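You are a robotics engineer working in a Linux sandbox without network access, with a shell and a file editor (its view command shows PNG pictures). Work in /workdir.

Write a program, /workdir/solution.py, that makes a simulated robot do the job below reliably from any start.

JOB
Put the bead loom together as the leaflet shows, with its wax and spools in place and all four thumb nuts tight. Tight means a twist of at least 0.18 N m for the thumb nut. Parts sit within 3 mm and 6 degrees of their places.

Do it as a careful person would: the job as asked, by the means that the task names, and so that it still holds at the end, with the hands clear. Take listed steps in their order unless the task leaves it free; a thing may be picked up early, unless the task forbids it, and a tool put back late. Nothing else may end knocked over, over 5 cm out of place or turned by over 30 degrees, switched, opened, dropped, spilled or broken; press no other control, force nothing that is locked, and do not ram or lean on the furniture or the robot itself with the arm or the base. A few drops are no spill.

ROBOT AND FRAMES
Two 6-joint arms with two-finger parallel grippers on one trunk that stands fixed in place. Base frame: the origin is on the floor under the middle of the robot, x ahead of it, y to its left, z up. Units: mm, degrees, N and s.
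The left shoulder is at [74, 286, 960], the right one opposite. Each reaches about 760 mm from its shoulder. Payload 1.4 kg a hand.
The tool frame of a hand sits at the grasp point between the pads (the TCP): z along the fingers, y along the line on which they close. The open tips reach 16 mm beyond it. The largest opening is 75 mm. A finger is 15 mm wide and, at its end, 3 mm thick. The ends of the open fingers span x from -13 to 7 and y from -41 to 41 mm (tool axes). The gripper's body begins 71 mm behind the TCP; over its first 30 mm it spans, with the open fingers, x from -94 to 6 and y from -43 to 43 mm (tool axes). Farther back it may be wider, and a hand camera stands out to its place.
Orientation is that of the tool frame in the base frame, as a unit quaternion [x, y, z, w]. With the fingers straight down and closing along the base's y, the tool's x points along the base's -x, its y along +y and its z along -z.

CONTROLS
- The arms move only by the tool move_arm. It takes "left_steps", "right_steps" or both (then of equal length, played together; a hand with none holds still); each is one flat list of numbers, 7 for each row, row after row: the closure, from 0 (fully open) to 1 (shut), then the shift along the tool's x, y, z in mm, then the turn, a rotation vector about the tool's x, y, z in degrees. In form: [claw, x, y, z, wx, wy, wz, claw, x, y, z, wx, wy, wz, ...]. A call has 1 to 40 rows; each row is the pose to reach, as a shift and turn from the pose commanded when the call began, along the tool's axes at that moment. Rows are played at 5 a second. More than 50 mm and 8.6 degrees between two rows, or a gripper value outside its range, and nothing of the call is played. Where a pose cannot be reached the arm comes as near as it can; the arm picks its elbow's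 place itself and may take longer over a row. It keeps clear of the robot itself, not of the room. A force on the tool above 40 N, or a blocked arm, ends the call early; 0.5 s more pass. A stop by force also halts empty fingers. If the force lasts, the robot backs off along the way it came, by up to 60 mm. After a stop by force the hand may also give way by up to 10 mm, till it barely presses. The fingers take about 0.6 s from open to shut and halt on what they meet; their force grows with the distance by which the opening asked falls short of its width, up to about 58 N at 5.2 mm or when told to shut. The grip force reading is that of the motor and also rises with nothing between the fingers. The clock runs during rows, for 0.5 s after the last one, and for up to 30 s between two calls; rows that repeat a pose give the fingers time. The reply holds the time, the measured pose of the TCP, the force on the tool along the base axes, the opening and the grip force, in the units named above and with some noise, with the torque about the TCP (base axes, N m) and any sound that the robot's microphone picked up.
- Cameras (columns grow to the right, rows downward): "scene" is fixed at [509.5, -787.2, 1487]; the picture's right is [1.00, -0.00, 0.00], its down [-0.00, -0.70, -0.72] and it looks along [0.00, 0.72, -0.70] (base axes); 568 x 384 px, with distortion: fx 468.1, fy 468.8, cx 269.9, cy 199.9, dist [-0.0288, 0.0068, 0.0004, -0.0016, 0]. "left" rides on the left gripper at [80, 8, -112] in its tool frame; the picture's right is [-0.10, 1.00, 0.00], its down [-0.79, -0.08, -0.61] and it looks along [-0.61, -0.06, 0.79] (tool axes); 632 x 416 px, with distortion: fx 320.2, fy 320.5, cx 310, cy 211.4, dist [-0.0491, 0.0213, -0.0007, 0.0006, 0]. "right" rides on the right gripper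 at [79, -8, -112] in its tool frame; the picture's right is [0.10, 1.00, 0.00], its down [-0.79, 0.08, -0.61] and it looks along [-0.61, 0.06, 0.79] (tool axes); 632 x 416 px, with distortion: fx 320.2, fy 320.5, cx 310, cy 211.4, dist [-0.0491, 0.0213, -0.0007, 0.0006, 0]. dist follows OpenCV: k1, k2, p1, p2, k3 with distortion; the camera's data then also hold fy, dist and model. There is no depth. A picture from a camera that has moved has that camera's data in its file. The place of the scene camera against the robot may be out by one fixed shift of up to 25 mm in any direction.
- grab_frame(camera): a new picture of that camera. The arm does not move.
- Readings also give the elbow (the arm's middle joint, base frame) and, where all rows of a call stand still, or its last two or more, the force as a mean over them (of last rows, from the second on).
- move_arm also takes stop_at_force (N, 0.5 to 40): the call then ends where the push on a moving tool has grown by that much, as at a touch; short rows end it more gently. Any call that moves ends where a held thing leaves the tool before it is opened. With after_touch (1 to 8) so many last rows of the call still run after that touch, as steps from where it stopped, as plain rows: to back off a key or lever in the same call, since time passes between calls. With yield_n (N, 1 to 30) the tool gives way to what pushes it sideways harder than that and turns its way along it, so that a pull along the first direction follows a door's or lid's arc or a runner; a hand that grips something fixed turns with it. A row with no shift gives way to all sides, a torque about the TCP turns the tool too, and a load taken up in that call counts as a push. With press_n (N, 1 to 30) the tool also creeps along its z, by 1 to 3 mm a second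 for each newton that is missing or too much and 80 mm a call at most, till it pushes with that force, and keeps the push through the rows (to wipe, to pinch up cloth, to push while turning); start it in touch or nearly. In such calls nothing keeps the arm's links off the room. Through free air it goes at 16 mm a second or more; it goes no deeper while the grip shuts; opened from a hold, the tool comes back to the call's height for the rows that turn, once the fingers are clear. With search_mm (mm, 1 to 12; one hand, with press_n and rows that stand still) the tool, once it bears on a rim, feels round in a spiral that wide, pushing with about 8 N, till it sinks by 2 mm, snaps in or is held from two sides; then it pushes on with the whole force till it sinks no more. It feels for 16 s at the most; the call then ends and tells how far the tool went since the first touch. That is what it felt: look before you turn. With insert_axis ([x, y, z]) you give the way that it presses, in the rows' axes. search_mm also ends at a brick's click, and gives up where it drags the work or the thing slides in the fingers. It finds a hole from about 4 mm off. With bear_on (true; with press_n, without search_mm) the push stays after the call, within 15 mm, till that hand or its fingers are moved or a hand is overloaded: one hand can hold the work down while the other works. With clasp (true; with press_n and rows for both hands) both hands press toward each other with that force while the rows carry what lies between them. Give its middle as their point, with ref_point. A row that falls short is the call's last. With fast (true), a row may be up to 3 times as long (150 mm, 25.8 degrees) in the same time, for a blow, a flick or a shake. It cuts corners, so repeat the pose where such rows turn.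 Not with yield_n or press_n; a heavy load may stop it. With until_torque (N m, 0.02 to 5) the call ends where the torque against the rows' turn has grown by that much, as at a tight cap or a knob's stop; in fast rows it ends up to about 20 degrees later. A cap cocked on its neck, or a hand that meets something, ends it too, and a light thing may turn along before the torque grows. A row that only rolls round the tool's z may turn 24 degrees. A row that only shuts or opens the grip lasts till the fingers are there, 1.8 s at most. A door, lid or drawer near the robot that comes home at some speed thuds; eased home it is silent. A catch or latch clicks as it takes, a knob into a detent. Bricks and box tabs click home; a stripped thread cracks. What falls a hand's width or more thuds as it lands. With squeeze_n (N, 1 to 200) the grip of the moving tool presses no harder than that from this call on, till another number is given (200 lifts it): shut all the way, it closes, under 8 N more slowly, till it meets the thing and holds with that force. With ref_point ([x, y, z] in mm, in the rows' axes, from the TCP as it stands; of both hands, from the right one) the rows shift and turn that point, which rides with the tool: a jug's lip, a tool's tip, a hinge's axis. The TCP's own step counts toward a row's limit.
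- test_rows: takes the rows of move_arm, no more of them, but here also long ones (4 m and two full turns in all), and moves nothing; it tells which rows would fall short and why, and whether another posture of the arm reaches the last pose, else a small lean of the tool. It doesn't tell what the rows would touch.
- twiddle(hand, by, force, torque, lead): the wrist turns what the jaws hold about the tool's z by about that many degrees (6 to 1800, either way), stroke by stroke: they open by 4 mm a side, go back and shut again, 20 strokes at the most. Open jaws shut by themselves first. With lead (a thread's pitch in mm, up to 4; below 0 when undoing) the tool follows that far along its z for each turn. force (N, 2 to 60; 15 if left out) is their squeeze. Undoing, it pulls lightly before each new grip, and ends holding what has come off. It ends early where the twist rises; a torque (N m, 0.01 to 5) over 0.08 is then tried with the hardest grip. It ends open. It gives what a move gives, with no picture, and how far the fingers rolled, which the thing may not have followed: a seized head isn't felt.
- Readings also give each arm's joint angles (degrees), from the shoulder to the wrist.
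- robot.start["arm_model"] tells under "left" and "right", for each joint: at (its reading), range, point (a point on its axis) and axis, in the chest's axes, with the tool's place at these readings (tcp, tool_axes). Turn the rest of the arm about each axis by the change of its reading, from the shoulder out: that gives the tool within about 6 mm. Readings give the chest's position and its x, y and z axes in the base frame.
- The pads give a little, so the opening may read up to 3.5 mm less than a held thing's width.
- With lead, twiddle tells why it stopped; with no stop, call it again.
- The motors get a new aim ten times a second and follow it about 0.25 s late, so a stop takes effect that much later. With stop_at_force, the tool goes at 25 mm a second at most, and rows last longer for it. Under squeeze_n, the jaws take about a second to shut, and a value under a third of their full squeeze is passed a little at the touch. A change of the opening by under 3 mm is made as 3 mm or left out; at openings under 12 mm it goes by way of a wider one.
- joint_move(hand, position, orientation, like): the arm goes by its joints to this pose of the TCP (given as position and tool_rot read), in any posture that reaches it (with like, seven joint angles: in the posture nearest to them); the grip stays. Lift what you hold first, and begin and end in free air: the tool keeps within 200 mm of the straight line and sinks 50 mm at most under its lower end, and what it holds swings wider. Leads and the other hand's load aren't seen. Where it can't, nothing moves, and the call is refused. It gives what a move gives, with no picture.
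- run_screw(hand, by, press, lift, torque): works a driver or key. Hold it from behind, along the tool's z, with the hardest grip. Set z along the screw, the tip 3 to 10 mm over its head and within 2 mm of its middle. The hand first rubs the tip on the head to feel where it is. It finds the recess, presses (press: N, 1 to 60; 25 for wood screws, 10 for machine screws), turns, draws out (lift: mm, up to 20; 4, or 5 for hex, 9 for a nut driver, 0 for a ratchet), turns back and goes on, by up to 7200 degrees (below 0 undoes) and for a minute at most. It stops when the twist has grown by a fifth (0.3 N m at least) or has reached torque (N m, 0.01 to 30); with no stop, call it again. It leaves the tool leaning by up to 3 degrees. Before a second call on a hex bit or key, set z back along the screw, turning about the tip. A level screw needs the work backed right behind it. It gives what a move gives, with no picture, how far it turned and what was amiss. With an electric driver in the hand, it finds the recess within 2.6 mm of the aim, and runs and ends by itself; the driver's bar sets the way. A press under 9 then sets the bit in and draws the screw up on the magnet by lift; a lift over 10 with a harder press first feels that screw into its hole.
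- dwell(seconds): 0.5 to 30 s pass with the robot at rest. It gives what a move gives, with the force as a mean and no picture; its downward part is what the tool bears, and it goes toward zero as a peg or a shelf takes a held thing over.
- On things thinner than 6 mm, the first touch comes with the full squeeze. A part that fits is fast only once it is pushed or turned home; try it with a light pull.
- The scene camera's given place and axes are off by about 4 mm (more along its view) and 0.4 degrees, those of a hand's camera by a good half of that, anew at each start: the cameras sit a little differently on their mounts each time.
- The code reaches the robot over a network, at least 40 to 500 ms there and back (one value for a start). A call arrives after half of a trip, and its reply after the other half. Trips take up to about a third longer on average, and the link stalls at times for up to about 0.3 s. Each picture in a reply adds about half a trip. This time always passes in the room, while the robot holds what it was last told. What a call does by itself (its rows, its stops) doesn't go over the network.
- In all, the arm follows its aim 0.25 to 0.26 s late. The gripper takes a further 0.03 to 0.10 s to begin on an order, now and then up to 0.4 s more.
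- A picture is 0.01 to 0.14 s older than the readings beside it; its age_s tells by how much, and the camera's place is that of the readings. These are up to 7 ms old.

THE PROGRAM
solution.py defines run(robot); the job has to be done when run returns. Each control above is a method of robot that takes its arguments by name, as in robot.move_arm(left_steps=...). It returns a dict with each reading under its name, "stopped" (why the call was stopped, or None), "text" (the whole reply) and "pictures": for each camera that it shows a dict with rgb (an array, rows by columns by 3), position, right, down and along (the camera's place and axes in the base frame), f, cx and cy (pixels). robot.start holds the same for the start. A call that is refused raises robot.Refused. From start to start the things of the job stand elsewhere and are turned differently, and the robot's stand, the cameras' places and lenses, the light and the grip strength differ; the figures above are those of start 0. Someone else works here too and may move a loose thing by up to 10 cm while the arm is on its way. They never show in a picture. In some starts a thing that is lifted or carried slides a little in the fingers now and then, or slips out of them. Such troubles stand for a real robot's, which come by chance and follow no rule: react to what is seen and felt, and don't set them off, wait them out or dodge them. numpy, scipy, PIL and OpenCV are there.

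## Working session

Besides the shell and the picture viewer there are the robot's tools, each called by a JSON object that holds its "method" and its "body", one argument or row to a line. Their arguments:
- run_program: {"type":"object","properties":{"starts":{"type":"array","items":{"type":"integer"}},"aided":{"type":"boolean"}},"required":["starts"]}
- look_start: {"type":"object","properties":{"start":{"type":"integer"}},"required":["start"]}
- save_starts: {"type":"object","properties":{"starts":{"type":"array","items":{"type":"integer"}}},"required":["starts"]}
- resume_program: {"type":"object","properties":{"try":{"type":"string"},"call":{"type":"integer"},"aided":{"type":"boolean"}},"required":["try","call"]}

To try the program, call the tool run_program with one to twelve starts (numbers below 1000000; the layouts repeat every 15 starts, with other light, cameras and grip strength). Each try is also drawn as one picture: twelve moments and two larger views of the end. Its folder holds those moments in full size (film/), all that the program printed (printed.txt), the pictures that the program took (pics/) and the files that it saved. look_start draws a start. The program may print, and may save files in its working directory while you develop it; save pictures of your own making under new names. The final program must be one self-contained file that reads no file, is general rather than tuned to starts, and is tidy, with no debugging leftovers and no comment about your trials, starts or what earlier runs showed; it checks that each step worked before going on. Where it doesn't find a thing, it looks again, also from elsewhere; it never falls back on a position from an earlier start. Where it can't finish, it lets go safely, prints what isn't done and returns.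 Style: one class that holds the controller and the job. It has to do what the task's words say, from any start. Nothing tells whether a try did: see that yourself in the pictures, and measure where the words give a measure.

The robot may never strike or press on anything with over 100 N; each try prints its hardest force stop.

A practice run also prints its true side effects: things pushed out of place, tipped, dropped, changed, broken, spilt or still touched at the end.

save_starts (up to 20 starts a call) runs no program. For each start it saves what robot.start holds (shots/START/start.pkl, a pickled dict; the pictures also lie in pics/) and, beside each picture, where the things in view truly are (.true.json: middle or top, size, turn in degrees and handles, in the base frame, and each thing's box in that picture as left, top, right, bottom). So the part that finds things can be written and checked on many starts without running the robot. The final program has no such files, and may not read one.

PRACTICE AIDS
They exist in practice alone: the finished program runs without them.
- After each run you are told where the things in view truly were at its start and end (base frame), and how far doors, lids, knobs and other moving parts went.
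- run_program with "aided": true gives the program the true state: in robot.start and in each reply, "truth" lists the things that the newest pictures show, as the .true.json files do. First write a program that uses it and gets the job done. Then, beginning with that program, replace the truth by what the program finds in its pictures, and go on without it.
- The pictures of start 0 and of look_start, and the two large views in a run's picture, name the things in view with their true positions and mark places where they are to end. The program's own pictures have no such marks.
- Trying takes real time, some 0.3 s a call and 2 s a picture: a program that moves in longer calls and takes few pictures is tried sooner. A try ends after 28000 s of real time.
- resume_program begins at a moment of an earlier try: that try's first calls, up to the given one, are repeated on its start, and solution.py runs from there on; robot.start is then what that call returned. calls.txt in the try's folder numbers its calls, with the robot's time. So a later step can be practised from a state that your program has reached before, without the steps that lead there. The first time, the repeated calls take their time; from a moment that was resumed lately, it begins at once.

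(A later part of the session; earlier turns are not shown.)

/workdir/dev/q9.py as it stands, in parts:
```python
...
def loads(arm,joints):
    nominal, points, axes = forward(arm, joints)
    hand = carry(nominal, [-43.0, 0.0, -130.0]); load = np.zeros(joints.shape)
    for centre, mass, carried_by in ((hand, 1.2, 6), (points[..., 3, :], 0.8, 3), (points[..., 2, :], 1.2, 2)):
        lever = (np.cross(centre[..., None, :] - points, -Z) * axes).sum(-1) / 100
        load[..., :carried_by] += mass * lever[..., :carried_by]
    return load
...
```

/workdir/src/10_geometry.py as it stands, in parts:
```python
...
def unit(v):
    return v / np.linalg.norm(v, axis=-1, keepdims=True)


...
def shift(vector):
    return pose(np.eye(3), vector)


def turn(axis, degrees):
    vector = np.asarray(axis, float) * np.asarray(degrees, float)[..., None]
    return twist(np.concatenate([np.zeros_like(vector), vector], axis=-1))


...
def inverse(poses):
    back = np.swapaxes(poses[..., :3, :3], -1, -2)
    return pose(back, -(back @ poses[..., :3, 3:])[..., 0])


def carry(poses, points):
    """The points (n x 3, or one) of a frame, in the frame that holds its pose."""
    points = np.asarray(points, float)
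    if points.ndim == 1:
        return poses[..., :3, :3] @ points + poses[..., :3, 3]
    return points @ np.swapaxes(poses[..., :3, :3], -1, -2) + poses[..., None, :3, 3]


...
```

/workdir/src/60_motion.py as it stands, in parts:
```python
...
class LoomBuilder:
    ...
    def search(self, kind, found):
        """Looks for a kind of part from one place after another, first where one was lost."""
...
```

```bash
cd /workdir && for r in 80 83 86; do grep -B9 "tightened" runs/055_start$r/trace.txt | grep  "stroke\|tightened" | sed -E 's/ +/ /g; s/\[\(\[[-0-9., ]*\], [-0-9.]*, 0\)\]//' | cut -c1-150; done | head -44; grep -n "NUT_TRAVEL\b.*=\|NUT_PITCH.*=" src/20_shapes.py
```

```text
[356 642s] stroke right rows 15 run free True T [-0.08, 0.1, 0.12] F [4.7, 3.0, 2.8] w 25.8 z 816.4 1596.0 ([436.0, -45.0, 825.0], 76.0, 0) 
[364 655s] stroke right rows 15 run free True T [-0.06, 0.01, 0.14] F [1.6, 1.0, -0.8] w 25.2 z 815.9 1824.0 ([436.0, -45.0, 825.0], -152.0, 0) 
[371 667s] stroke right rows 15 run free False T [-0.02, -0.19, -0.18] F [-2.7, -0.5, -2.0] w 25.2 z 815.3 2052.0 ([436.0, -45.0, 824.0], 78.0, 0) 
[377 676s] stroke right rows 7 LAST free True T [-0.16, 0.09, 0.48] F [-6.0, -3.7, -1.2] w 25.8 z 815.0 2200.0 ([436.0, -46.0, 824.0], 66.0, 0) 
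[380 679s] tightened 2252.0 ([436.0, -46.0, 824.0], 66.0, 0) PAST SEAT 26.0 bed 
[460 813s] stroke right rows 15 run free True T [-0.13, 0.24, 0.12] F [9.7, 0.7, 1.1] w 25.4 z 818.2 1652.0 ([500.0, -223.0, 825.0], -30.0, 0) 
[467 824s] stroke right rows 15 run free True T [0.02, 0.38, 0.15] F [12.0, 0.8, 0.5] w 25.4 z 817.6 1888.0 ([501.0, -223.0, 825.0], 93.0, 0) 
[473 832s] stroke right rows 15 run free False T [-0.05, -0.18, 0.06] F [2.7, 1.2, 1.2] w 25.4 z 817.0 2124.0 ([500.0, -223.0, 824.0], 43.0, 0) 
[478 839s] stroke right rows 7 LAST free True T [0.06, -0.22, 0.33] F [-11.6, -3.3, -0.1] w 25.2 z 817.0 2172.0 ([500.0, -223.0, 824.0], 33.0, 0) 
[481 842s] tightened 2224.0 ([500.0, -223.0, 824.0], 33.0, 0) PAST SEAT 25.0 bed 
[563 984s] stroke right rows 15 run free True T [-0.2, -0.02, 0.11] F [4.6, -0.2, 1.7] w 25.7 z 817.6 1652.0 ([402.0, -203.0, 825.0], -167.0, 0) 
[570 997s] stroke right rows 15 run free True T [-0.07, -0.23, 0.12] F [-1.3, -1.1, 0.0] w 25.9 z 817.0 1888.0 ([402.0, -203.0, 825.0], -44.0, 0) 
[577 1008s] stroke right rows 15 run free False T [0.1, -0.1, -0.15] F [0.2, 1.3, 2.6] w 25.2 z 816.3 2124.0 ([402.0, -203.0, 824.0], -97.0, 0) 
[582 1015s] stroke right rows 7 LAST free True T [0.05, 0.47, 0.52] F [2.3, -0.4, 1.5] w 25.4 z 816.2 2188.0 ([402.0, -203.0, 824.0], -107.0, 0) 
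[585 1018s] tightened 2240.0 ([402.0, -203.0, 824.0], -107.0, 0) PAST SEAT 27.0 bed 
[704 1219s] stroke right rows 9 run free True T [0.08, 0.02, 0.13] F [-11.6, -9.9, -1.3] w 25.2 z 817.7 1904.0 ([532.0, -66.0, 825.0], 93.0, 0) 
[711 1230s] stroke right rows 9 run free True T [-0.03, 0.03, 0.07] F [-0.2, 0.9, -0.6] w 25.8 z 817.4 2040.0 ([533.0, -66.0, 824.0], -43.0, 0) 
[717 1238s] stroke right rows 9 run free False T [0.07, 0.05, -0.1] F [-4.6, -0.6, -2.1] w 25.1 z 817.0 2176.0 ([533.0, -66.0, 824.0], -60.0, 0) 
[723 1246s] stroke right rows 7 LAST free True T [0.05, 0.2, 0.3] F [8.2, 2.7, 1.4] w 25.2 z 817.0 2196.0 ([533.0, -66.0, 824.0], -64.0, 0) 
[726 1248s] tightened 2248.0 ([533.0, -66.0, 824.0], -64.0, 0) PAST SEAT 25.0 bed 
[354 612s] stroke left rows 9 run free True T [-0.01, -0.38, 0.01] F [6.0, -2.3, -0.5] w 25.7 z 816.9 1872.0 ([510.0, 60.0, 825.0], 114.0, 0) 
[361 623s] stroke left rows 9 run free True T [-0.08, -0.1, 0.22] F [-0.6, -1.4, 0.4] w 25.1 z 816.4 2016.0 ([510.0, 60.0, 824.0], -28.0, 0) 
[367 631s] stroke left rows 9 run free False T [-0.04, -0.09, -0.06] F [-4.0, 2.6, -2.7] w 25.4 z 816.1 2160.0 ([510.0, 60.0, 824.0], -54.0, 0) 
[373 639s] stroke left rows 7 LAST free True T [0.01, 0.13, 0.32] F [5.0, -2.8, 1.3] w 25.4 z 816.0 2184.0 ([510.0, 60.0, 824.0], -55.0, 0) 
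[376 642s] tightened 2236.0 ([510.0, 60.0, 824.0], -55.0, 0) PAST SEAT 26.0 bed 
[464 787s] stroke left rows 15 run free True T [-0.06, 0.27, -0.01] F [9.7, -0.8, 0.3] w 25.7 z 818.0 1596.0 ([510.0, 220.0, 825.0], 140.0, 0) 
[472 800s] stroke left rows 15 run free True T [-0.03, 0.05, 0.11] F [5.0, -1.5, 2.7] w 25.4 z 817.5 1824.0 ([510.0, 220.0, 825.0], -85.0, 0) 
[479 811s] stroke left rows 15 run free False T [-0.12, 0.25, 0.02] F [1.0, 0.2, 0.3] w 25.4 z 816.9 2052.0 ([510.0, 220.0, 824.0], 141.0, 0) 
[485 820s] stroke left rows 7 LAST free True T [0.14, 0.15, 0.58] F [12.0, -2.1, 2.0] w 25.7 z 816.7 2184.0 ([509.0, 220.0, 824.0], 134.0, 0) 
[488 823s] tightened 2236.0 ([509.0, 220.0, 824.0], 134.0, 0) PAST SEAT 28.0 bed 
[568 961s] stroke left rows 15 run free True T [-0.14, -0.29, 0.11] F [-0.3, -0.9, 0.9] w 25.4 z 818.1 1680.0 ([409.0, 220.0, 825.0], 152.0, 0) 
[576 974s] stroke left rows 15 run free True T [-0.25, -0.28, 0.16] F [0.6, 0.2, 0.2] w 25.4 z 817.5 1920.0 ([409.0, 220.0, 824.0], -87.0, 0) 
[583 983s] stroke left rows 15 run free False T [0.09, -0.21, -0.22] F [-3.0, 0.4, -0.7] w 25.4 z 816.8 2160.0 ([409.0, 220.0, 824.0], -113.0, 0) 
[589 991s] stroke left rows 7 LAST free True T [0.07, 0.2, 0.44] F [-2.7, 0.9, -1.2] w 25.7 z 816.8 2184.0 ([409.0, 220.0, 824.0], -131.0, 0) 
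[592 994s] tightened 2236.0 ([409.0, 220.0, 824.0], -131.0, 0) PAST SEAT 41.0 bed 
[675 1135s] stroke left rows 15 run free True T [-0.16, -0.06, 0.09] F [-4.2, 1.2, 1.7] w 25.4 z 817.1 1652.0 ([409.0, 60.0, 825.0], -24.0, 0) 
[682 1147s] stroke left rows 15 run free True T [0.12, 0.1, -0.03] F [-6.4, 6.9, 0.4] w 25.4 z 816.4 1888.0 ([409.0, 60.0, 825.0], 101.0, 0) 
[688 1156s] stroke left rows 15 run free False T [0.21, 0.03, -0.14] F [3.6, -2.1, 1.3] w 25.4 z 815.8 2124.0 ([409.0, 60.0, 824.0], 32.0, 0) 
[693 1162s] stroke left rows 7 LAST free True T [0.25, 0.18, 0.35] F [-4.2, 1.6, 0.7] w 25.7 z 815.8 2188.0 ([409.0, 60.0, 824.0], 31.0, 0) 
[696 1165s] tightened 2240.0 ([409.0, 60.0, 824.0], 31.0, 0) PAST SEAT 29.0 bed 
[385 672s] stroke right rows 15 run free False T [-0.06, -0.14, -0.14] F [4.7, 1.2, 1.8] w 25.8 z 817.3 2088.0 ([460.0, -90.0, 824.0], -61.0, 0) 
[390 679s] stroke right rows 7 LAST free True T [0.03, -0.15, 0.11] F [-9.8, -6.5, -0.3] w 25.5 z 817.1 2176.0 ([460.0, -90.0, 824.0], -77.0, 0) 
[395 684s] stroke right rows 15 run free False T [0.21, -0.15, -0.01] F [1.5, 2.3, -0.1] w 25.5 z 817.2 2232.0 ([460.0, -90.0, 824.0], -80.0, 0) 
[400 690s] stroke right rows 7 LAST free True T [0.01, 0.22, 0.31] F [2.5, 0.4, -0.6] w 25.8 z 817.1 2232.0 ([460.0, -90.0, 824.0], -80.0, 0) 
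```

```bash
cd /workdir && cat dev/show.py | head -20; cat > dev/bias.py <<'E'
import pickle,glob,sys,re,numpy as np
g={}; exec(compile(''.join(open(f).read() for f in sorted(glob.glob('/workdir/src/*.py'))),'src','exec'),g); globals().update(g)
KIND={'loom bed':'bed','thread wax':'wax','warp spool':'spool','loom side':'side','warp roller':'roller','comb bar':'comb','thumb nut':'nut'}
MID=dict(wax=10,spool=20,side=23,comb=9,nut=8,roller=0)
out=[]
for r in sorted(sum((glob.glob(f'/workdir/runs/{p}*') for p in sys.argv[1:]),[])):
    log,bel=pickle.loads(b''.join(open(f,'rb').read() for f in sorted(glob.glob(r+'/log.pkl*'))))
    cur=None; lastload=None
    for l in open(r+'/trace.txt'):
        m=re.search(r'TAKE ([a-z]+)(\S*) (\w+) cost (\S+) lean (\d+).*-> (seat|SPOT)',l)
        if m: cur=(m[1],m[3],int(m[5])) if m[6]=='seat' else None; first=True
        if cur and 'LOWER FAILED' in l and out: out[-1][-1]+=1
        if cur and ' load ' in l: lastload=int(l[1:].split()[0]); inhand=re.search(r'in hand \[(.*?)\]',l)
        if cur and 'down shake' in l and first:
            first=False; cam,C,ps=bel[lastload]; tr=log[lastload][2].get('truth') or []
            B=[p[1] for p in ps if p[0]=='bed'][0]; P=min([p[1] for p in ps if p[0]==cur[0]],key=lambda T:np.linalg.norm(T[:3,3]-C[:3,3]))
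            c=carry(P,[0,0,MID[cur[0]]]); tb=[t for t in tr if KIND.get(t['name'])=='bed']; tp=[t for t in tr if KIND.get(t['name'])==cur[0]]
            if not tb or not tp: continue
            tp=min(tp,key=lambda t:np.linalg.norm(np.array(t['centre'])-c)); TB=shift([*tb[0]['centre'][:2],740])@turn(Z,float(tb[0]['yaw']))
            if (TB[:3,0]@B[:3,0])<0: TB=TB@turn(Z,180.)
            e=B[:3,:3]@(carry(inverse(TB),tp['centre'])-carry(inverse(B),c))
            v=c-C[:3,3]; h=unit(v*[1,1,0]); s=np.cross(Z,h)
            out.append([cur[0],r[-11:],lastload,cur[1],cur[2],e@h,e@s,e[2],np.degrees(np.arcsin(-unit(v)[2])),inhand and inhand[1],0])
pickle.dump(out,open('/tmp/bias.pkl','wb'))
for k in MID:
    a=np.array([o[5:8] for o in out if o[0]==k]); print(k,len(a),'mean',a.mean(0).round(2),'sd',a.std(0).round(2))
for o in out:
    if o[0]=='spool' or o[-1]: print(*o[:5],np.round(o[5:9],1),o[9],'FAIL'*o[-1])
E
python3 dev/bias.py 053 055
```

```text
"""show.py run call[,call..] [scale] [crop x0,y0,x1,y1] : pictures with the beliefs after each look"""
from lib import *
import os
def load_run(run):
    d=[x for x in sorted(glob.glob('/workdir/runs/*')) if os.path.basename(x).startswith(run)][0]
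    log,bel=pickle.loads(b''.join(open(f,'rb').read() for f in sorted(glob.glob(d+'/log.pkl*'))))
    first=open((glob.glob(d+'/trace.txt')+[d+'/printed.txt'])[0]).read()
    import re
    m=re.search(r'RESUMED (\d+)',first); n0=int(m.group(1)) if m else 0
    return d,log,bel,n0
def picture(log,i,cam=None):
    name,k,r=log[i]; p=dict(r['pictures'][cam or k['camera']])
    if np.asarray(p['rgb']).ndim<3: p['rgb']=cv2.imdecode(p['rgb'],1)
    return p
def mod(k): return SHAPES[k] if isinstance(k,str) else [m for m in FALLEN[k[0]] if m.fall==k[1]][0]
def drawn(log,bel,i,k=2,draw=True):
    cam,C,parts=bel[i]; view=read_picture(picture(log,i,cam))
    im=cv2.resize(view.image.astype(np.uint8)[:,:,::-1],None,fx=k,fy=k,interpolation=cv2.INTER_CUBIC); back=inverse(C); S=[(mod(p[0]),back@p[1]) for p in parts]
    for kind,P,seen,sup in parts if draw else []:
        _,px,_=visible_edges(view,mod(kind),back@P,S,5.0)
wax 24 mean [-0.71  0.13  0.1 ] sd [0.8  0.35 0.85]
spool 48 mean [-1.17  0.02  0.87] sd [0.71 0.48 0.77]
side 48 mean [-1.04 -0.01  0.37] sd [0.8  0.63 1.02]
comb 49 mean [-0.1   0.01 -0.82] sd [0.77 0.56 1.8 ]
nut 97 mean [-0.88  0.02  1.3 ] sd [0.89 0.68 0.91]
roller 48 mean [0.22 0.17 0.01] sd [0.92 0.6  0.49]
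spool 053_start66 49 left 0 [-0.6  0.5  1.1 56.1]  1.3 -0.1  0.3  0.  -0.5  0.  
spool 053_start66 73 right 32 [-0.1 -0.3  0.1 28.5]  1.  -0.3 -0.8 -0.3 -0.9 -0.  
comb 053_start66 301 left 8 [ 0.2  1.2 -0.3 46.8]  1.8  0.   1.7 -0.9 -0.4  0.1 FAIL
spool 053_start67 53 right 0 [-1.7 -0.2  1.  56.4]  0.1 -0.1  0.4 -0.1  0.   0.  
spool 053_start67 80 left 0 [-0.6  0.6  0.5 56.6]  0.4 -0.1  0.8 -0.2 -0.8 -0.  
spool 053_start68 52 right 26 [-0.9 -0.1  0.5 34. ]  2.4 -0.   2.4  0.1 -1.2 -0.  
spool 053_start68 79 left 0 [-1.   0.   1.5 56.9]  2.9 -0.2 -0.4 -0.3 -0.7 -0.  
spool 053_start69 70 left 0 [-2.   0.5  1.3 56.2]  2.3 -0.1  2.  -0.1 -0.6  0.  
spool 053_start69 95 left 0 [-0.6 -0.2  1.3 58.2]  0.2 -0.3  1.9 -0.5 -1.6  0.  
comb 053_start69 369 left 0 [ -0.2  -2.5 -12.7  52.4] -2.3  1.3  7.9  1.3  1.6 -0.1 FAILFAIL
spool 053_start70 52 right 14 [-1.5 -0.1  1.3 44.2]  5.2  0.1  0.8  0.1 -1.5 -0.  
spool 053_start70 78 right 10 [-1.3 -0.6  0.9 66.6]  1.1  0.1  1.1  0.2 -0.9 -0.  
spool 053_start71 49 right 0 [-1.1  0.1  1.1 57.2]  0.6  0.1  0.5  0.2 -0.6 -0.  
spool 053_start71 71 right 10 [-0.7  0.6  0.5 66.9]  1.4  0.1  0.8  0.2 -1.  -0.  
spool 053_start72 55 right 10 [-1.7 -0.6  1.8 67.8]  0.7  0.   1.1 -0.  -0.9 -0.  
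spool 053_start72 81 left 26 [-0.6 -0.5  0.1 32.4]  0.5 -0.1  3.  -0.2 -0.8 -0.  
spool 053_start73 56 right 0 [-1.7  0.2  2.4 56.5]  2.9  0.   1.  -0.1 -0.8  0.  
spool 053_start73 78 right 0 [-1.1 -0.   0.9 57.6]  1.5  0.3  1.7  0.5 -0.9  0.  
side 053_start73 159 right 14 [-3.   0.3  1.3 49.3]  1.8  0.   2.3 -0.1 -0.1 -0.  FAILFAILFAILFAILFAILFAILFAIL
spool 053_start74 66 right 10 [-1.6 -0.3  2.1 66.9]  1.7  0.1  0.3  0.1 -1.2  0.  
spool 053_start74 89 right 26 [-1.2 -0.   0.3 33.4]  0.8 -0.   0.5  0.  -1.  -0.  
spool 053_start75 53 right 20 [-1.6  0.7  1.3 38.5]  2.2  0.   3.6  0.2 -0.5 -0.  
spool 053_start75 76 right 26 [-1.6  0.1  0.4 33.8]  0.1 -0.   2.9  0.  -0.8  0.  
nut 053_start75 395 right 0 [-2.1  1.2  3.9 56.9] -0.1 -0.   0.1 -0.3  0.9  0.  FAIL
nut 053_start75 613 right 55 [ 2.8  1.6 -0.2  3. ]  0.3 -0.3  3.4 -0.2  0.1 -0.  FAILFAILFAILFAIL
spool 053_start76 51 left 0 [-1.1  0.2  1.3 57.3]  0.4 -0.  -0.3 -0.1 -0.4  0.  
spool 053_start76 74 left 20 [-2.2  0.2  0.7 38. ]  2.6 -0.1  4.1 -0.1 -1.  -0.  
spool 053_start77 48 right 20 [-0.1  0.4 -0.1 39.1]  1.5 -0.   1.5  0.1 -0.7 -0.  
spool 053_start77 72 right 38 [-1.4 -0.  -0.5 22.8]  3.  -0.1  3.1  0.  -2.   0.  
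spool 055_start78 50 left 14 [-2.   1.2  0.4 44.2]  1.5  0.1  1.9  0.2 -0.9  0.  
spool 055_start78 73 right 50 [-2.8  0.5  0.3 11.3]  1.  -0.3  0.4 -0.1 -1.   0.  
spool 055_start79 53 right 0 [-1.2 -0.9  0.8 57.9]  3.2  0.2  0.2  0.3 -2.3  0.  FAILFAILFAIL
spool 055_start79 110 right 26 [-1.2  0.4  0.4 32. ]  1.6  0.   2.8  0.1 -0.9 -0.  
nut 055_start79 687 right 38 [ 1.3 -1.3 -0.4 18.7] -3.1 -0.2  0.5  0.   1.3  0.  FAILFAILFAIL
spool 055_start80 51 right 0 [-1.3  0.8  0.6 58.1] -0.5  0.   0.3  0.1 -0.2 -0.  
spool 055_start80 75 right 20 [-1.5 -0.9  0.9 39.4]  0.7  0.   1.3  0.1 -0.5 -0.  
spool 055_start81 49 left 0 [-1.2  0.3  1.  57.8]  1.4 -0.2 -0.2 -0.3 -0.8  0.  
spool 055_start81 73 right 32 [ 0.4 -0.4 -0.5 29.1] -0.9 -0.1 -0.1 -0.  -1.1 -0.  
spool 055_start82 50 right 0 [-1.8 -0.5  0.5 58.1]  1.4  0.  -0.2  0.2 -1.6  0.  
spool 055_start82 75 left 0 [-0.4  0.3  0.8 57.2]  2.2 -0.2  1.1 -0.2 -0.8  0.  
spool 055_start83 48 left 0 [-0.9  0.1  0.8 58.1]  0.6 -0.2  0.2 -0.1 -1.3  0.  
spool 055_start83 72 right 26 [-0.4  0.2  0.2 33.6]  1.1  0.   0.1  0.2 -1.1 -0.  
comb 055_start83 201 right 26 [-0.8  0.2 -0.4 30.2]  0.1 -0.   0.9 -0.2  0.4 -0.  FAIL
spool 055_start84 48 left 0 [-0.8 -0.9  0.8 59. ]  1.6 -0.1  0.  -0.5 -1.6 -0.  
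spool 055_start84 71 left 0 [-2.9  0.6  3.5 57.8]  2.5 -0.4  0.7 -0.5 -1.2  0.  FAILFAILFAIL
comb 055_start84 323 left 50 [ 0.2  0.6 -1.2  8.7] -0.3  0.1  1.   0.4 -0.1 -0.3 FAIL
spool 055_start85 48 right 10 [-1.4  1.   1.1 67.7] -0.2  0.1  0.4  0.3 -0.9 -0.  
spool 055_start85 72 right 10 [-0.5 -0.6  0.6 67.1]  2.1 -0.1  0.2 -0.3 -1.2 -0.  
spool 055_start86 52 right 0 [-2.2 -0.1  1.5 55.4]  1.5 -0.1  0.8 -0.  -0.6  0.  FAIL
spool 055_start86 83 right 10 [-0.9 -0.3  0.9 66. ]  0.8  0.1 -1.   0.3 -0.8 -0.  
spool 055_start87 60 right 10 [-1.9 -0.3  2.8 66.7]  1.4  0.2  0.4  0.3 -1.   0.  
spool 055_start87 86 left 32 [-0.4 -0.4 -0.3 27.9] -0.5 -0.   0.6  0.  -1.   0.  
side 055_start87 108 left 14 [-2.7  1.3  1.5 48.1]  2.6 -0.1  2.3  0.2 -0.  -0.  FAILFAILFAIL
spool 055_start88 53 right 0 [-1.2 -0.3  1.4 57.5]  1.3  0.1  1.1  0.1 -0.5 -0.  
spool 055_start88 76 right 0 [ 0.2 -0.1 -0.2 58.7]  0.8  0.2  0.   0.3 -1.2  0.  
spool 055_start90 53 right 20 [-0.2  0.2  0.9 38. ]  1.1  0.   3.2  0.1 -0.5 -0.  
spool 055_start90 81 right 26 [-1.7  0.2  0.8 32.4]  2.1  0.   3.7  0.1 -0.8 -0.  
comb 055_start90 259 right 50 [ 1.  -0.1 -1.6  9.2]  2.1 -0.4 -0.2  0.  -0.6 -0.2 FAIL
```

```bash
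cd /workdir && python3 dev/bias.py 043 044 047 048 053 055 | head -6; cat > dev/bias2.py <<'E'
import pickle,numpy as np
out=pickle.load(open('/tmp/bias.pkl','rb'))
for k in ('wax','spool','side','comb','nut','roller'):
    for lo,hi in ((62,90),(52,62),(41,52),(30,41),(15,30),(-10,15)):
        a=np.array([o[5:8]+[o[-1]>0] for o in out if o[0]==k and lo<=o[8]<hi and abs(o[7])<6 and abs(o[5])<8])
        if len(a)>1: print(k,'elev',lo,hi,len(a),'mean',a.mean(0).round(2),'sd',a[:,:3].std(0).round(2))
E
python3 dev/bias2.py; cat src/20_shapes.py | head -150
```

```text
wax 68 mean [-0.59  0.1  -0.01] sd [0.8  0.44 0.88]
spool 121 mean [-1.14  0.02  0.75] sd [0.79 0.46 0.87]
side 117 mean [-0.95 -0.08  0.32] sd [0.91 0.58 1.03]
comb 110 mean [-0.1  -0.13 -0.6 ] sd [1.01 0.53 1.55]
nut 201 mean [-0.82 -0.02  1.22] sd [1.01 0.72 0.98]
roller 107 mean [0.09 0.1  0.05] sd [1.   0.62 0.52]
wax elev 52 62 21 mean [-0.47  0.26 -0.14  0.05] sd [0.66 0.47 0.91]
wax elev 41 52 20 mean [-0.57  0.2   0.12  0.05] sd [0.94 0.28 1.08]
wax elev 30 41 22 mean [-0.71 -0.09  0.07  0.  ] sd [0.74 0.46 0.63]
wax elev 15 30 4 mean [-1.04 -0.14 -0.18  0.  ] sd [0.28 0.28 0.34]
spool elev 62 90 15 mean [-1.37 -0.05  1.36  0.  ] sd [0.49 0.5  0.72]
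spool elev 52 62 49 mean [-1.25  0.03  1.13  0.18] sd [0.81 0.44 0.97]
spool elev 41 52 7 mean [-0.77  0.23  0.42  0.  ] sd [0.96 0.64 0.5 ]
spool elev 30 41 36 mean [-0.9  -0.01  0.36  0.03] sd [0.64 0.43 0.45]
spool elev 15 30 10 mean [-0.91 -0.16 -0.17  0.  ] sd [0.8  0.37 0.35]
spool elev -10 15 4 mean [-2.34  0.36  0.24  0.  ] sd [0.6  0.15 0.19]
side elev 52 62 5 mean [-0.12 -0.1  -0.35  0.  ] sd [0.89 0.38 0.89]
side elev 41 52 20 mean [-1.49  0.01  0.9   0.1 ] sd [0.9  0.59 0.53]
side elev 30 41 42 mean [-0.79  0.04  0.65  0.  ] sd [0.72 0.59 1.08]
side elev 15 30 30 mean [-0.94 -0.3   0.06  0.  ] sd [0.72 0.58 0.4 ]
side elev -10 15 20 mean [-0.98 -0.11 -0.37  0.  ] sd [1.21 0.48 1.34]
comb elev 52 62 4 mean [-0.15 -0.02 -0.63  0.  ] sd [0.84 0.31 0.14]
comb elev 41 52 26 mean [ 0.07 -0.38 -0.36  0.04] sd [0.66 0.52 0.6 ]
comb elev 30 41 18 mean [-0.28 -0.02 -0.21  0.11] sd [0.85 0.39 0.44]
comb elev 15 30 30 mean [-0.21 -0.01 -0.74  0.  ] sd [0.93 0.44 0.66]
comb elev -10 15 30 mean [ 0.07 -0.02 -0.77  0.17] sd [1.31 0.45 0.59]
nut elev 62 90 25 mean [-0.93 -0.2   1.65  0.  ] sd [0.8  0.63 0.95]
nut elev 52 62 118 mean [-0.91  0.02  1.4   0.01] sd [0.95 0.72 0.99]
nut elev 41 52 13 mean [-1.13  0.14  1.11  0.  ] sd [0.84 0.61 0.87]
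nut elev 30 41 24 mean [-0.8   0.04  0.61  0.  ] sd [0.91 0.73 0.57]
nut elev 15 30 14 mean [-0.27 -0.48  0.37  0.14] sd [0.91 0.58 0.51]
nut elev -10 15 7 mean [0.46 0.27 0.5  0.43] sd [1.89 0.88 0.71]
roller elev 52 62 10 mean [ 0.81  0.34 -0.17  0.  ] sd [0.71 0.72 0.63]
roller elev 41 52 45 mean [ 0.1   0.09 -0.    0.  ] sd [0.81 0.6  0.46]
roller elev 30 41 46 mean [0.01 0.09 0.14 0.02] sd [1.08 0.57 0.55]
roller elev 15 30 6 mean [-0.56 -0.08  0.18  0.  ] sd [1.36 0.75 0.34]


# --------------------------------------------------------------------------------------- shapes

def shape(colours, body, boxes=(), rods=(), lines=(), circles=(), lean=0.0):
    """A part's model: solid boxes (low, high) and rods (end, end, radius), and the edges to look for.

    The body (half length, half width, bottom, top) gives the points that have to show the part's
    colours, and round it pairs of points of which at least one must not. Resting is its pose on a level top.
    """
    def arrays(items):
        return [[np.array(value, float) for value in item] for item in items]

    def outline(grow, z):
        if model.round:
            return ring(z * Z, Z, length + grow, 14)[0]
        x, y = length + grow, width + grow
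        points = [[u, sign * y, z] for sign in (-1, 1) for u in np.linspace(-x, x, 8)]
        points += [[sign * x, v, z] for sign in (-1, 1) for v in np.linspace(-y, y, 5)[1:-1]]
        return carry(turn(X, lean), points)

    length, width, bottom, top = body
    model = Record(colours=colours, body=body, round=length == width, lines=arrays(lines), circles=arrays(circles),
                   boxes=[(np.minimum(a, b), np.maximum(a, b)) for a, b in arrays(boxes)], rods=arrays(rods),
                   resting=np.eye(4), fall=0, spin=0, lie=np.eye(4))
    margin = 2.0 + width / 25
    model.inside = np.vstack([outline(-margin, top - 1), outline(-margin, bottom + 1)[::2],
                              outline(-0.6 * width, top)[::2]])
    model.around = np.stack([outline(margin, bottom), outline(margin, top)])
    model.hulls = [box_corners(low, high) for low, high in model.boxes]
    model.hulls += [np.vstack([ring(end, unit(b - a), radius, 16)[0] for end in (a, b)]) for a, b, radius in model.rods]
    model.hulls = model.hulls or [outline(0, top)]
    model.corners = np.vstack(model.hulls)
    return model


def moved(model, at):
    """A model's edges and solids at another pose; its boxes come out right for quarter turns only."""
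    return dict(lines=[carry(at, line) for line in model.lines],
                circles=[(carry(at, centre), at[:3, :3] @ axis, radius) for centre, axis, radius in model.circles],
                rods=[(*carry(at, [a, b]), radius) for a, b, radius in model.rods],
                boxes=[np.sort(carry(at, box), axis=0) for box in model.boxes],
                hulls=hulls_at(model, at))


def hulls_at(model, at):
    """The convex pieces of a model at this pose."""
    return [carry(at, hull) for hull in model.hulls]


def joined(model, other, at):
    """A model with another fixed to it."""
    pieces = {name: getattr(model, name) + items for name, items in moved(other, at).items()}
    return changed(model, colours=model.colours + " " + other.colours, **pieces)


def grounded(at, points):
    """The pose, shifted so that the lowest of its points is at height zero."""
    return shift(-carry(at, points)[:, 2].min() * Z) @ at


def tipped(model, fall, spin=0):
    """The model of a part that has fallen over and spun by these angles; its lie is the upright model's pose in it."""
    toppled = turn(Z, spin) @ turn(Y if model.round else X, fall) @ shift(-np.mean(model.body[2:]) * Z)
    lie = grounded(toppled, model.corners)
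    corners = carry(lie, model.corners)
    low, high = corners.min(axis=0), corners.max(axis=0)
    box = shape(model.colours, (*np.round((high - low)[:2] / 2, 1), 0, high[2]))
    return changed(model, **moved(model, lie), corners=corners, body=box.body, round=model.round and fall == 180,
                   inside=carry(lie, model.inside), around=box.around + (low + high) * [0.5, 0.5, 0],
                   fall=fall, spin=spin, lie=lie)


def box_corners(low, high):
    return np.array([[x, y, z] for x in (low[0], high[0]) for y in (low[1], high[1]) for z in (low[2], high[2])], float)


def box_edges(low, high):
    corners = box_corners(low, high)
    return [(corners[i], corners[i + bit]) for i in range(8) for bit in (1, 2, 4) if not i & bit]


def skin(low, high, spacing):
    """Points on the faces of a box."""
    axes = [np.linspace(a, b, 2 + int((b - a) / spacing)) for a, b in zip(low, high)]
    grid = np.stack(np.meshgrid(*axes), axis=-1).reshape(-1, 3)
    return grid[(np.isclose(grid, low) | np.isclose(grid, high)).any(axis=1)]


def ring(centre, axis, radius, count):
    """Points round a circle, and its direction at each."""
    first = unit(np.cross(axis, X if abs(axis[0]) < 0.7 else Y))
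    angles = np.arange(count)[:, None] * 2 * np.pi / count
    spokes = np.cos(angles) * first + np.sin(angles) * np.cross(axis, first)
    return centre + radius * spokes, np.cross(axis, spokes)


def build_shapes():
    """The models of all parts. Long parts lie along their x; all but the roller have z = 0 below."""
    both = (-1, 1)
    posts = [([i * STUD_X, j * STUD_Y], STUD_TOP - 0.8, 2.9) for i in both for j in both]
    posts += [([i * PEG_X, 0], PEG_TOP - 0.6, 2.9) for i in both]
    slab = ([-150, -70, 0], [150, 70, BED_TOP - 1.5])
    bed = shape("brown", (150, 70, 0, BED_TOP), [slab],
                [([*at, BED_TOP], [*at, top], radius) for at, top, radius in posts], box_edges(*slab),
                [([*at, top], Z, radius) for at, top, radius in posts]
                + [((RING_TOP - 0.8) * Z, Z, radius) for radius in (17.1, 19.4)])

    inner, outer, top, half = NOTCH_X - 5.7, NOTCH_X + 5.7, SIDE_HEIGHT, 9.15
    profile = [(138, 0), (138, top - 6), (132, top), (outer + 2, top), (outer, top - 3), (outer, NOTCH_FLOOR),
               (inner, NOTCH_FLOOR), (inner, top - 3), (inner - 2, top)]
    profile += [(-x, z) for x, z in reversed(profile)]
    side = shape("pale", (138, half, 0, top),
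                 [([-138, -half, 0], [138, half, NOTCH_FLOOR]), ([-inner, -half, 0], [inner, half, top - 3]),
                  ([2 - inner, -half, 0], [inner - 2, half, top])]
                 + [([i * near, -half, 0], [i * far, half, high]) for i in both
                    for near, far, high in ((outer, 138, top - 6), (outer + 2, 132, top))],
                 lines=[([x, j * half, z], [u, j * half, w]) for j in both
                        for (x, z), (u, w) in zip(profile, profile[1:] + profile[:1])]
                 + [([x, -half, z], [x, half, z]) for x, z in profile],
                 circles=[([i * STUD_X, 0, top], Z, 3.8) for i in both])

    top = COMB_HEIGHT - 0.7
    bar = ([-62, -11, 0], [62, 11, top])
    comb = shape("brown", (62, 11, 0, top), [bar], [([-30, 0, top + 3], [30, 0, top + 3], 3.0)], box_edges(*bar),
                 [([i * STUD_Y, 0, top], Z, 3.6) for i in both])
    turned = ((-39.0, 39.0, 13.0), (39.0, 40.0, 12.0), (40.0, 62.0, 4.3), (62.0, 72.0, 9.3), (63.7, 70.3, 11.0))
    turned += tuple((-b, -a, radius) for a, b, radius in turned[1:])
    roller = shape("pale", (39.4, 11, -5, 5), rods=[(a * X, b * X, radius) for a, b, radius in turned],
                   circles=[(i * x * X, X, r) for i in both
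                            for x, r in ((39, 13), (40, 12), (63.7, 11), (70.3, 11), (72, 9.3))])
    roller.resting = shift(13 * Z)
    board = ([-85, -62, 0], [85, 62, 6.4])
    rest = shape("pale", (85, 62, 0, 6.4),
                 [board] + [([i * 46, j * REST_AXLE_X + k * 6, 6], [i * 54, j * REST_AXLE_X + k * 12, 26])
                            for i in both for j in both for k in both], lines=box_edges(*board))
    nut = shape("yellow white", (13, 13, 6.4, 16.3),
                rods=[(0 * Z, 7.4 * Z, 7.2), (7.4 * Z, 15.3 * Z, 13.4), (15.3 * Z, 16.2 * Z, 12.6)],
                circles=[(z * Z, Z, r) for z, r in ((0, 3.4), (0, 6.9), (7.4, 13.4),
                                                    (15.3, 13.5), (16.2, 12.6), (16.2, 3.1))])
    wax = shape("yellow", (16, 16, 0, 19), rods=[(0 * Z, 18.5 * Z, 15.8)],
                circles=[(0 * Z, Z, 15.8), (18.5 * Z, Z, 15.8), (19.6 * Z, Z, 14.5)])
    spool = shape("red pale", (13.5, 13.5, 0, 39.3),
                  rods=[(0 * Z, 3 * Z, 13.5), (3 * Z, 36.3 * Z, 13.0), (36.3 * Z, 39.3 * Z, 13.5)],
                  circles=[(z * Z, Z, r) for z, r in ((0, 13.5), (3, 13), (36.3, 13.5), (39.3, 13.5), (39.3, 3.4))])
    sheet = carry(shift(6 * Z) @ turn(X, LEAFLET_SLOPE), [[-210, 0, 0], [210, 0, 0], [210, 297, 0], [-210, 297, 0]])
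    leaflet = shape("print", (210, 148.5, 0, 0), lines=zip(sheet, np.roll(sheet, 1, axis=0)), lean=LEAFLET_SLOPE)
    for points in (leaflet.inside, leaflet.around, leaflet.corners, *leaflet.hulls):
        points += sheet.mean(axis=0)
    shapes = dict(bed=bed, leaflet=leaflet, rest=rest, side=side, comb=comb,Exception ignored on flushing sys.stdout:
BrokenPipeError: [Errno 32] Broken pipe
```

```bash
cd /workdir && grep -E "^\[(6[7-9][0-9]|7[0-7][0-9]) " runs/055_start79/trace.txt | grep -v "shake 0.0\|stroke" | sed -E 's/ +/ /g' | cut -c1-170 | head -60; python3 dev/show.py 055_start79 679,687,708,720,730,736 1 && echo ok
```

```text
[674 1264s] settled in 3 F [3.2, -0.5, 1.0]
[678 1269s] reached in 3 nut75 err [0.3 0.4 0.3] elbow 67
[681 1273s] load 0.79/92 in hand [-1.4 -0.1 -0.1 0.1 1. -0. ] rel [319.9 -22.6 -49.2] a1.8 bed None ([676.0, -303.0, 787.0], -132.0, 1)
[681 1273s] taken, width 25.5 ([676.0, -303.0, 787.0], -132.0, 1)
[683 1278s] load 0.75/92 in hand [-2.2 -0.1 0.2 0. 1.3 0. ] rel [-0.5 -3.6 31.8] a1.5 bed 0.71 ([493.0, -41.0, 862.0], -100.0, 1)
[685 1282s] load 0.74/92 in hand [-2.7 -0.1 0.4 0. 1.4 0. ] rel [-0.6 -2.9 16.8] a0.7 bed 0.70 ([494.0, -40.0, 847.0], -100.0, 1)
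[687 1286s] load 0.74/91 in hand [-3.1 -0.2 0.5 0. 1.3 0. ] rel [ 0.9 -0.6 17.4] a0.3 bed 0.72 ([497.0, -40.0, 847.0], -100.0, 1)
[692 1294s] down shake 0.925 [-0.2 3.1 6.4] a1.3 F [-2.1, -1.7, 1.4] ([500.0, -37.0, 837.0], -100.0, 2)
[693 1294s] load 0.74/91 in hand [-3.3 -0.2 0.6 -0. 1.6 0. ] rel [0.9 3.4 6.9] a1.2 bed 0.70 ([500.0, -37.0, 837.0], -100.0, 2)
[694 1298s] down shake 1.05 [0.3 3. 7.2] a1.9 F [0.2, 0.1, 1.1] ([500.0, -37.0, 837.0], -100.0, 3)
[694 1298s] LOWER FAILED
[696 1300s] load 0.74/91 in hand [-3.4 -0.2 0.7 0. 1.6 0. ] rel [ 0.3 1. 21.1] a1.1 bed 0.73 ([498.0, -38.0, 850.0], -100.0, 2)
[698 1304s] load 0.74/91 in hand [-3.6 -0.2 0.7 -0. 1.7 0. ] rel [ 0.1 1.1 20.1] a0.0 bed 0.72 ([498.0, -37.0, 850.0], -100.0, 1)
[703 1312s] down shake 0.925 [0.2 3.3 6.3] a1.8 F [0.2, 0.4, 2.0] ([500.0, -36.0, 837.0], -100.0, 3)
[704 1312s] load 0.71/91 in hand [-3.7 -0.2 0.8 -0. 1.9 -0. ] rel [0.4 3.4 7.2] a1.7 bed 0.70 ([500.0, -36.0, 837.0], -100.0, 3)
[705 1316s] down shake 1.05 [0.5 2.6 7.5] a1.9 F [-0.6, -0.9, 0.7] ([500.0, -37.0, 837.0], -100.0, 3)
[705 1316s] LOWER FAILED
[707 1318s] load 0.75/91 in hand [-3.8 -0.2 0.8 0. 2.1 -0. ] rel [ 0.9 3.1 18.9] a1.1 bed 0.72 ([498.0, -38.0, 848.0], -100.0, 2)
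[709 1322s] load 0.74/91 in hand [-3.9 -0.3 0.8 0. 2.1 -0. ] rel [ 0.3 0.6 17.8] a0.1 bed 0.71 ([496.0, -39.0, 847.0], -100.0, 1)
[714 1330s] down shake 0.925 [-0.2 0.2 4.3] a0.4 F [-4.2, -1.0, 2.8] ([496.0, -39.0, 835.0], -100.0, 1)
[715 1330s] load 0.75/91 in hand [-4. -0.2 0.9 0. 2.6 -0. ] rel [0.3 0.9 5.1] a0.3 bed 0.69 ([496.0, -39.0, 835.0], -100.0, 1)
[716 1334s] down shake 1.05 [-0.4 0.8 5.3] a0.6 F [-0.2, -0.6, 3.9] ([496.0, -39.0, 835.0], -100.0, 1)
[716 1334s] LOWER FAILED
[718 1336s] load 0.73/92 in hand [-4.1 -0.3 0.9 0.1 2.8 -0. ] rel [-0.6 -6.5 19.4] a0.3 bed 0.71 ([495.0, -40.0, 849.0], -100.0, 0)
[720 1340s] load 0.73/92 in hand [-4.2 -0.3 0.9 0.1 2.9 -0. ] rel [ 1. -1.2 18. ] a0.5 bed 0.73 ([500.0, -38.0, 847.0], -100.0, 0)
[725 1349s] down shake 0.925 [0.8 3.4 3.8] a2.1 F [0.3, 0.4, -0.4] ([504.0, -36.0, 834.0], -100.0, 3)
[726 1349s] load 0.71/88 in hand [-4.3 -0.3 1. 0.1 3. -0. ] rel [2.3 3.1 4.1] a2.1 bed 0.68 ([504.0, -36.0, 834.0], -100.0, 3)
[728 1354s] down shake 0.925 [2. 3.5 3.6] a2.4 F [1.0, 0.3, 0.1] ([504.0, -36.0, 833.0], -101.0, 3)
[729 1354s] load 0.72/89 in hand [-4.4 -0.3 1. 0.1 3. -0. ] rel [2. 3.1 3.7] a2.3 bed 0.68 ([504.0, -36.0, 833.0], -101.0, 3)
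[730 1357s] down shake 1.05 [1.3 3.2 2. ] a2.3 F [1.7, 1.5, -0.2] ([504.0, -36.0, 831.0], -101.0, 3)
[732 1361s] down shake 0.925 [1.4 3.2 1.5] a2.3 F [3.6, 1.7, -0.1] ([504.0, -36.0, 831.0], -101.0, 3)
[733 1361s] load 0.75/90 in hand [-4.5 -0.3 1. 0.1 3.1 -0. ] rel [2.1 3.3 1.6] a2.3 bed 0.67 ([504.0, -36.0, 831.0], -101.0, 3)
[736 1365s] seat nut False 0.15/138 [2. 5.8 1.4] a2.3
[742 1377s] NOTE looked again nut 6 0.24
[742 1377s] released bed70 res79 ([417.0, -102.0, 824.0], 161.0, 0) bed [([406.0, -8.0, 784.0], 129.0, 0)]
[742 1377s] CHECKPOINT nut
[742 1377s] SEARCH nut [([317.0, 24.0, 824.0], 83.0, 0), ([417.0, -102.0, 824.0], 161.0, 0), ([396.0, 86.0, 824.0], -40.0, 0), ([614.0, 44.0, 748.0], -52.0, 180)]
[749 1397s] searched [(180, [614.0, 42.0, 740.0], 0, None)] [([317.0, 24.0, 824.0], 83.0, 0), ([417.0, -102.0, 824.0], 161.0, 0), ([396.0, 86.0, 824.0], -40.0, 0), ([614.
[749 1397s] CHECKPOINT nut
[749 1397s] TAKE nut180 left cost 3.0 lean 50 grip [ 9. -0. 17.] askew at [614. 42. 740.] -> SPOT true ([614.0, 44.0, 748.0], -52.0, 180)
[755 1410s] reached in 2 bed40 nut69 err [0.2 0.5 0.9] elbow 82
[758 1414s] load 0.69/107 in hand [ 0.1 -0. -1.1 0.2 0.9 0. ] rel bed 0.54 ([608.0, 49.0, 782.0], -52.0, 178)
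[758 1414s] taken, width 25.9 ([608.0, 49.0, 782.0], -52.0, 178)
[758 1414s] SET ASIDE left
[760 1422s] load 0.69/107 in hand rel [29.2 0.5 2.7] a0.7 bed 0.54 ([502.0, 90.0, 781.0], 7.0, 96)
[762 1426s] load 0.65/108 in hand rel [ 9.6 -1.2 2.5] a0.2 bed 0.56 ([500.0, 93.0, 762.0], 7.0, 96)
[765 1432s] down shake 0.925 [ 2.3 3.8 -2.6] a1.1 F [0.8, 0.8, 0.6] ([506.0, 89.0, 754.0], 4.0, 94)
[766 1432s] load 0.63/107 in hand rel [ 2.4 4.6 -2.3] a1.2 bed 0.58 ([506.0, 89.0, 754.0], 4.0, 94)
[769 1437s] released bed53 res78 ([500.0, 90.0, 754.0], -3.0, 90) bed [([406.0, -8.0, 784.0], 129.0, 0)]
[769 1437s] CHECKPOINT nut
[769 1437s] SEARCH nut [([317.0, 24.0, 824.0], 83.0, 0), ([417.0, -102.0, 824.0], 161.0, 0), ([396.0, 86.0, 824.0], -40.0, 0), ([500.0, 90.0, 754.0], -3.0, 90)]
[773 1448s] searched [(90, [500.0, 86.0, 740.0], -92, None)] [([317.0, 24.0, 824.0], 83.0, 0), ([417.0, -102.0, 824.0], 161.0, 0), ([396.0, 86.0, 824.0], -40.0, 0), ([500
[773 1448s] CHECKPOINT nut
[773 1448s] TAKE nut90 left cost 10.8 lean 8 grip [-4. 0. 24.] askew [0. 0.] at [500. 86. 740.] -> SPOT true ([500.0, 90.0, 754.0], -3.0, 90)
[779 1464s] reached in 2 bed60 nut70 err [0.1 0. 0.7] elbow 60
ok
```

```bash
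cd /workdir && cat > /tmp/a.py <<'E'
import glob,re,collections,numpy as np
d=collections.defaultdict(list)
for f in sorted(glob.glob('runs/04[3-9]*/trace.txt')+glob.glob('runs/0[5-9]*/trace.txt')):
    cur=None
    for l in open(f):
        m=re.search(r'TAKE ([a-z]+)(\S*) \w+ cost (\S+) lean (\d+).*-> (seat|SPOT)',l)
        if m: cur=m[1] if m[5]=='seat' else None; n=0
        if 'SET ASIDE' in l: cur=None
        if cur and 'down shake' in l: v=np.array(re.search(r'down shake \S+ \[(.*?)\]',l)[1].split(),float); n+=1
        if cur and ' released ' in l: d[cur].append([np.hypot(*v[:2]),v[2],n]); cur=None
for k,a in d.items(): a=np.array(a); print(k,len(a),np.sort(a[:,0])[-8:].round(1),np.sort(a[:,1])[-5:].round(1),np.median(a[:,2]))
E
python3 /tmp/a.py; grep -n "STUD_TOP" src/10_geometry.py
```

```text
wax 68 [1.5 1.6 1.6 1.7 1.7 1.8 1.9 2.2] [1.2 1.2 2.2 2.3 2.7] 4.0
spool 122 [2.2 2.2 2.2 2.4 2.5 2.5 3.9 4. ] [1.1 1.1 1.1 2.9 4.4] 6.0
side 120 [2.1 2.3 2.3 2.4 2.4 2.5 2.6 3.1] [1.3 1.3 1.5 1.7 2.3] 11.0
roller 109 [1.7 1.7 1.7 1.8 1.8 2.  2.1 2.1] [1.1 1.1 1.2 1.2 1.5] 6.0
comb 108 [1.5 1.5 1.6 1.6 2.1 2.1 2.1 2.3] [1.2 1.3 1.4 1.4 1.9] 6.0
nut 202 [1.8 2.1 2.2 2.2 2.2 2.2 2.6 3.5] [1.4 1.5 1.5 2.2 3.5] 4.0
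22:BED_TOP, STUD_TOP, STUD_X, STUD_Y, PEG_X, PEG_TOP, RING_TOP = 18.0, 88.0, 80.0, 50.0, 49.0, 39.0, 24.0
```

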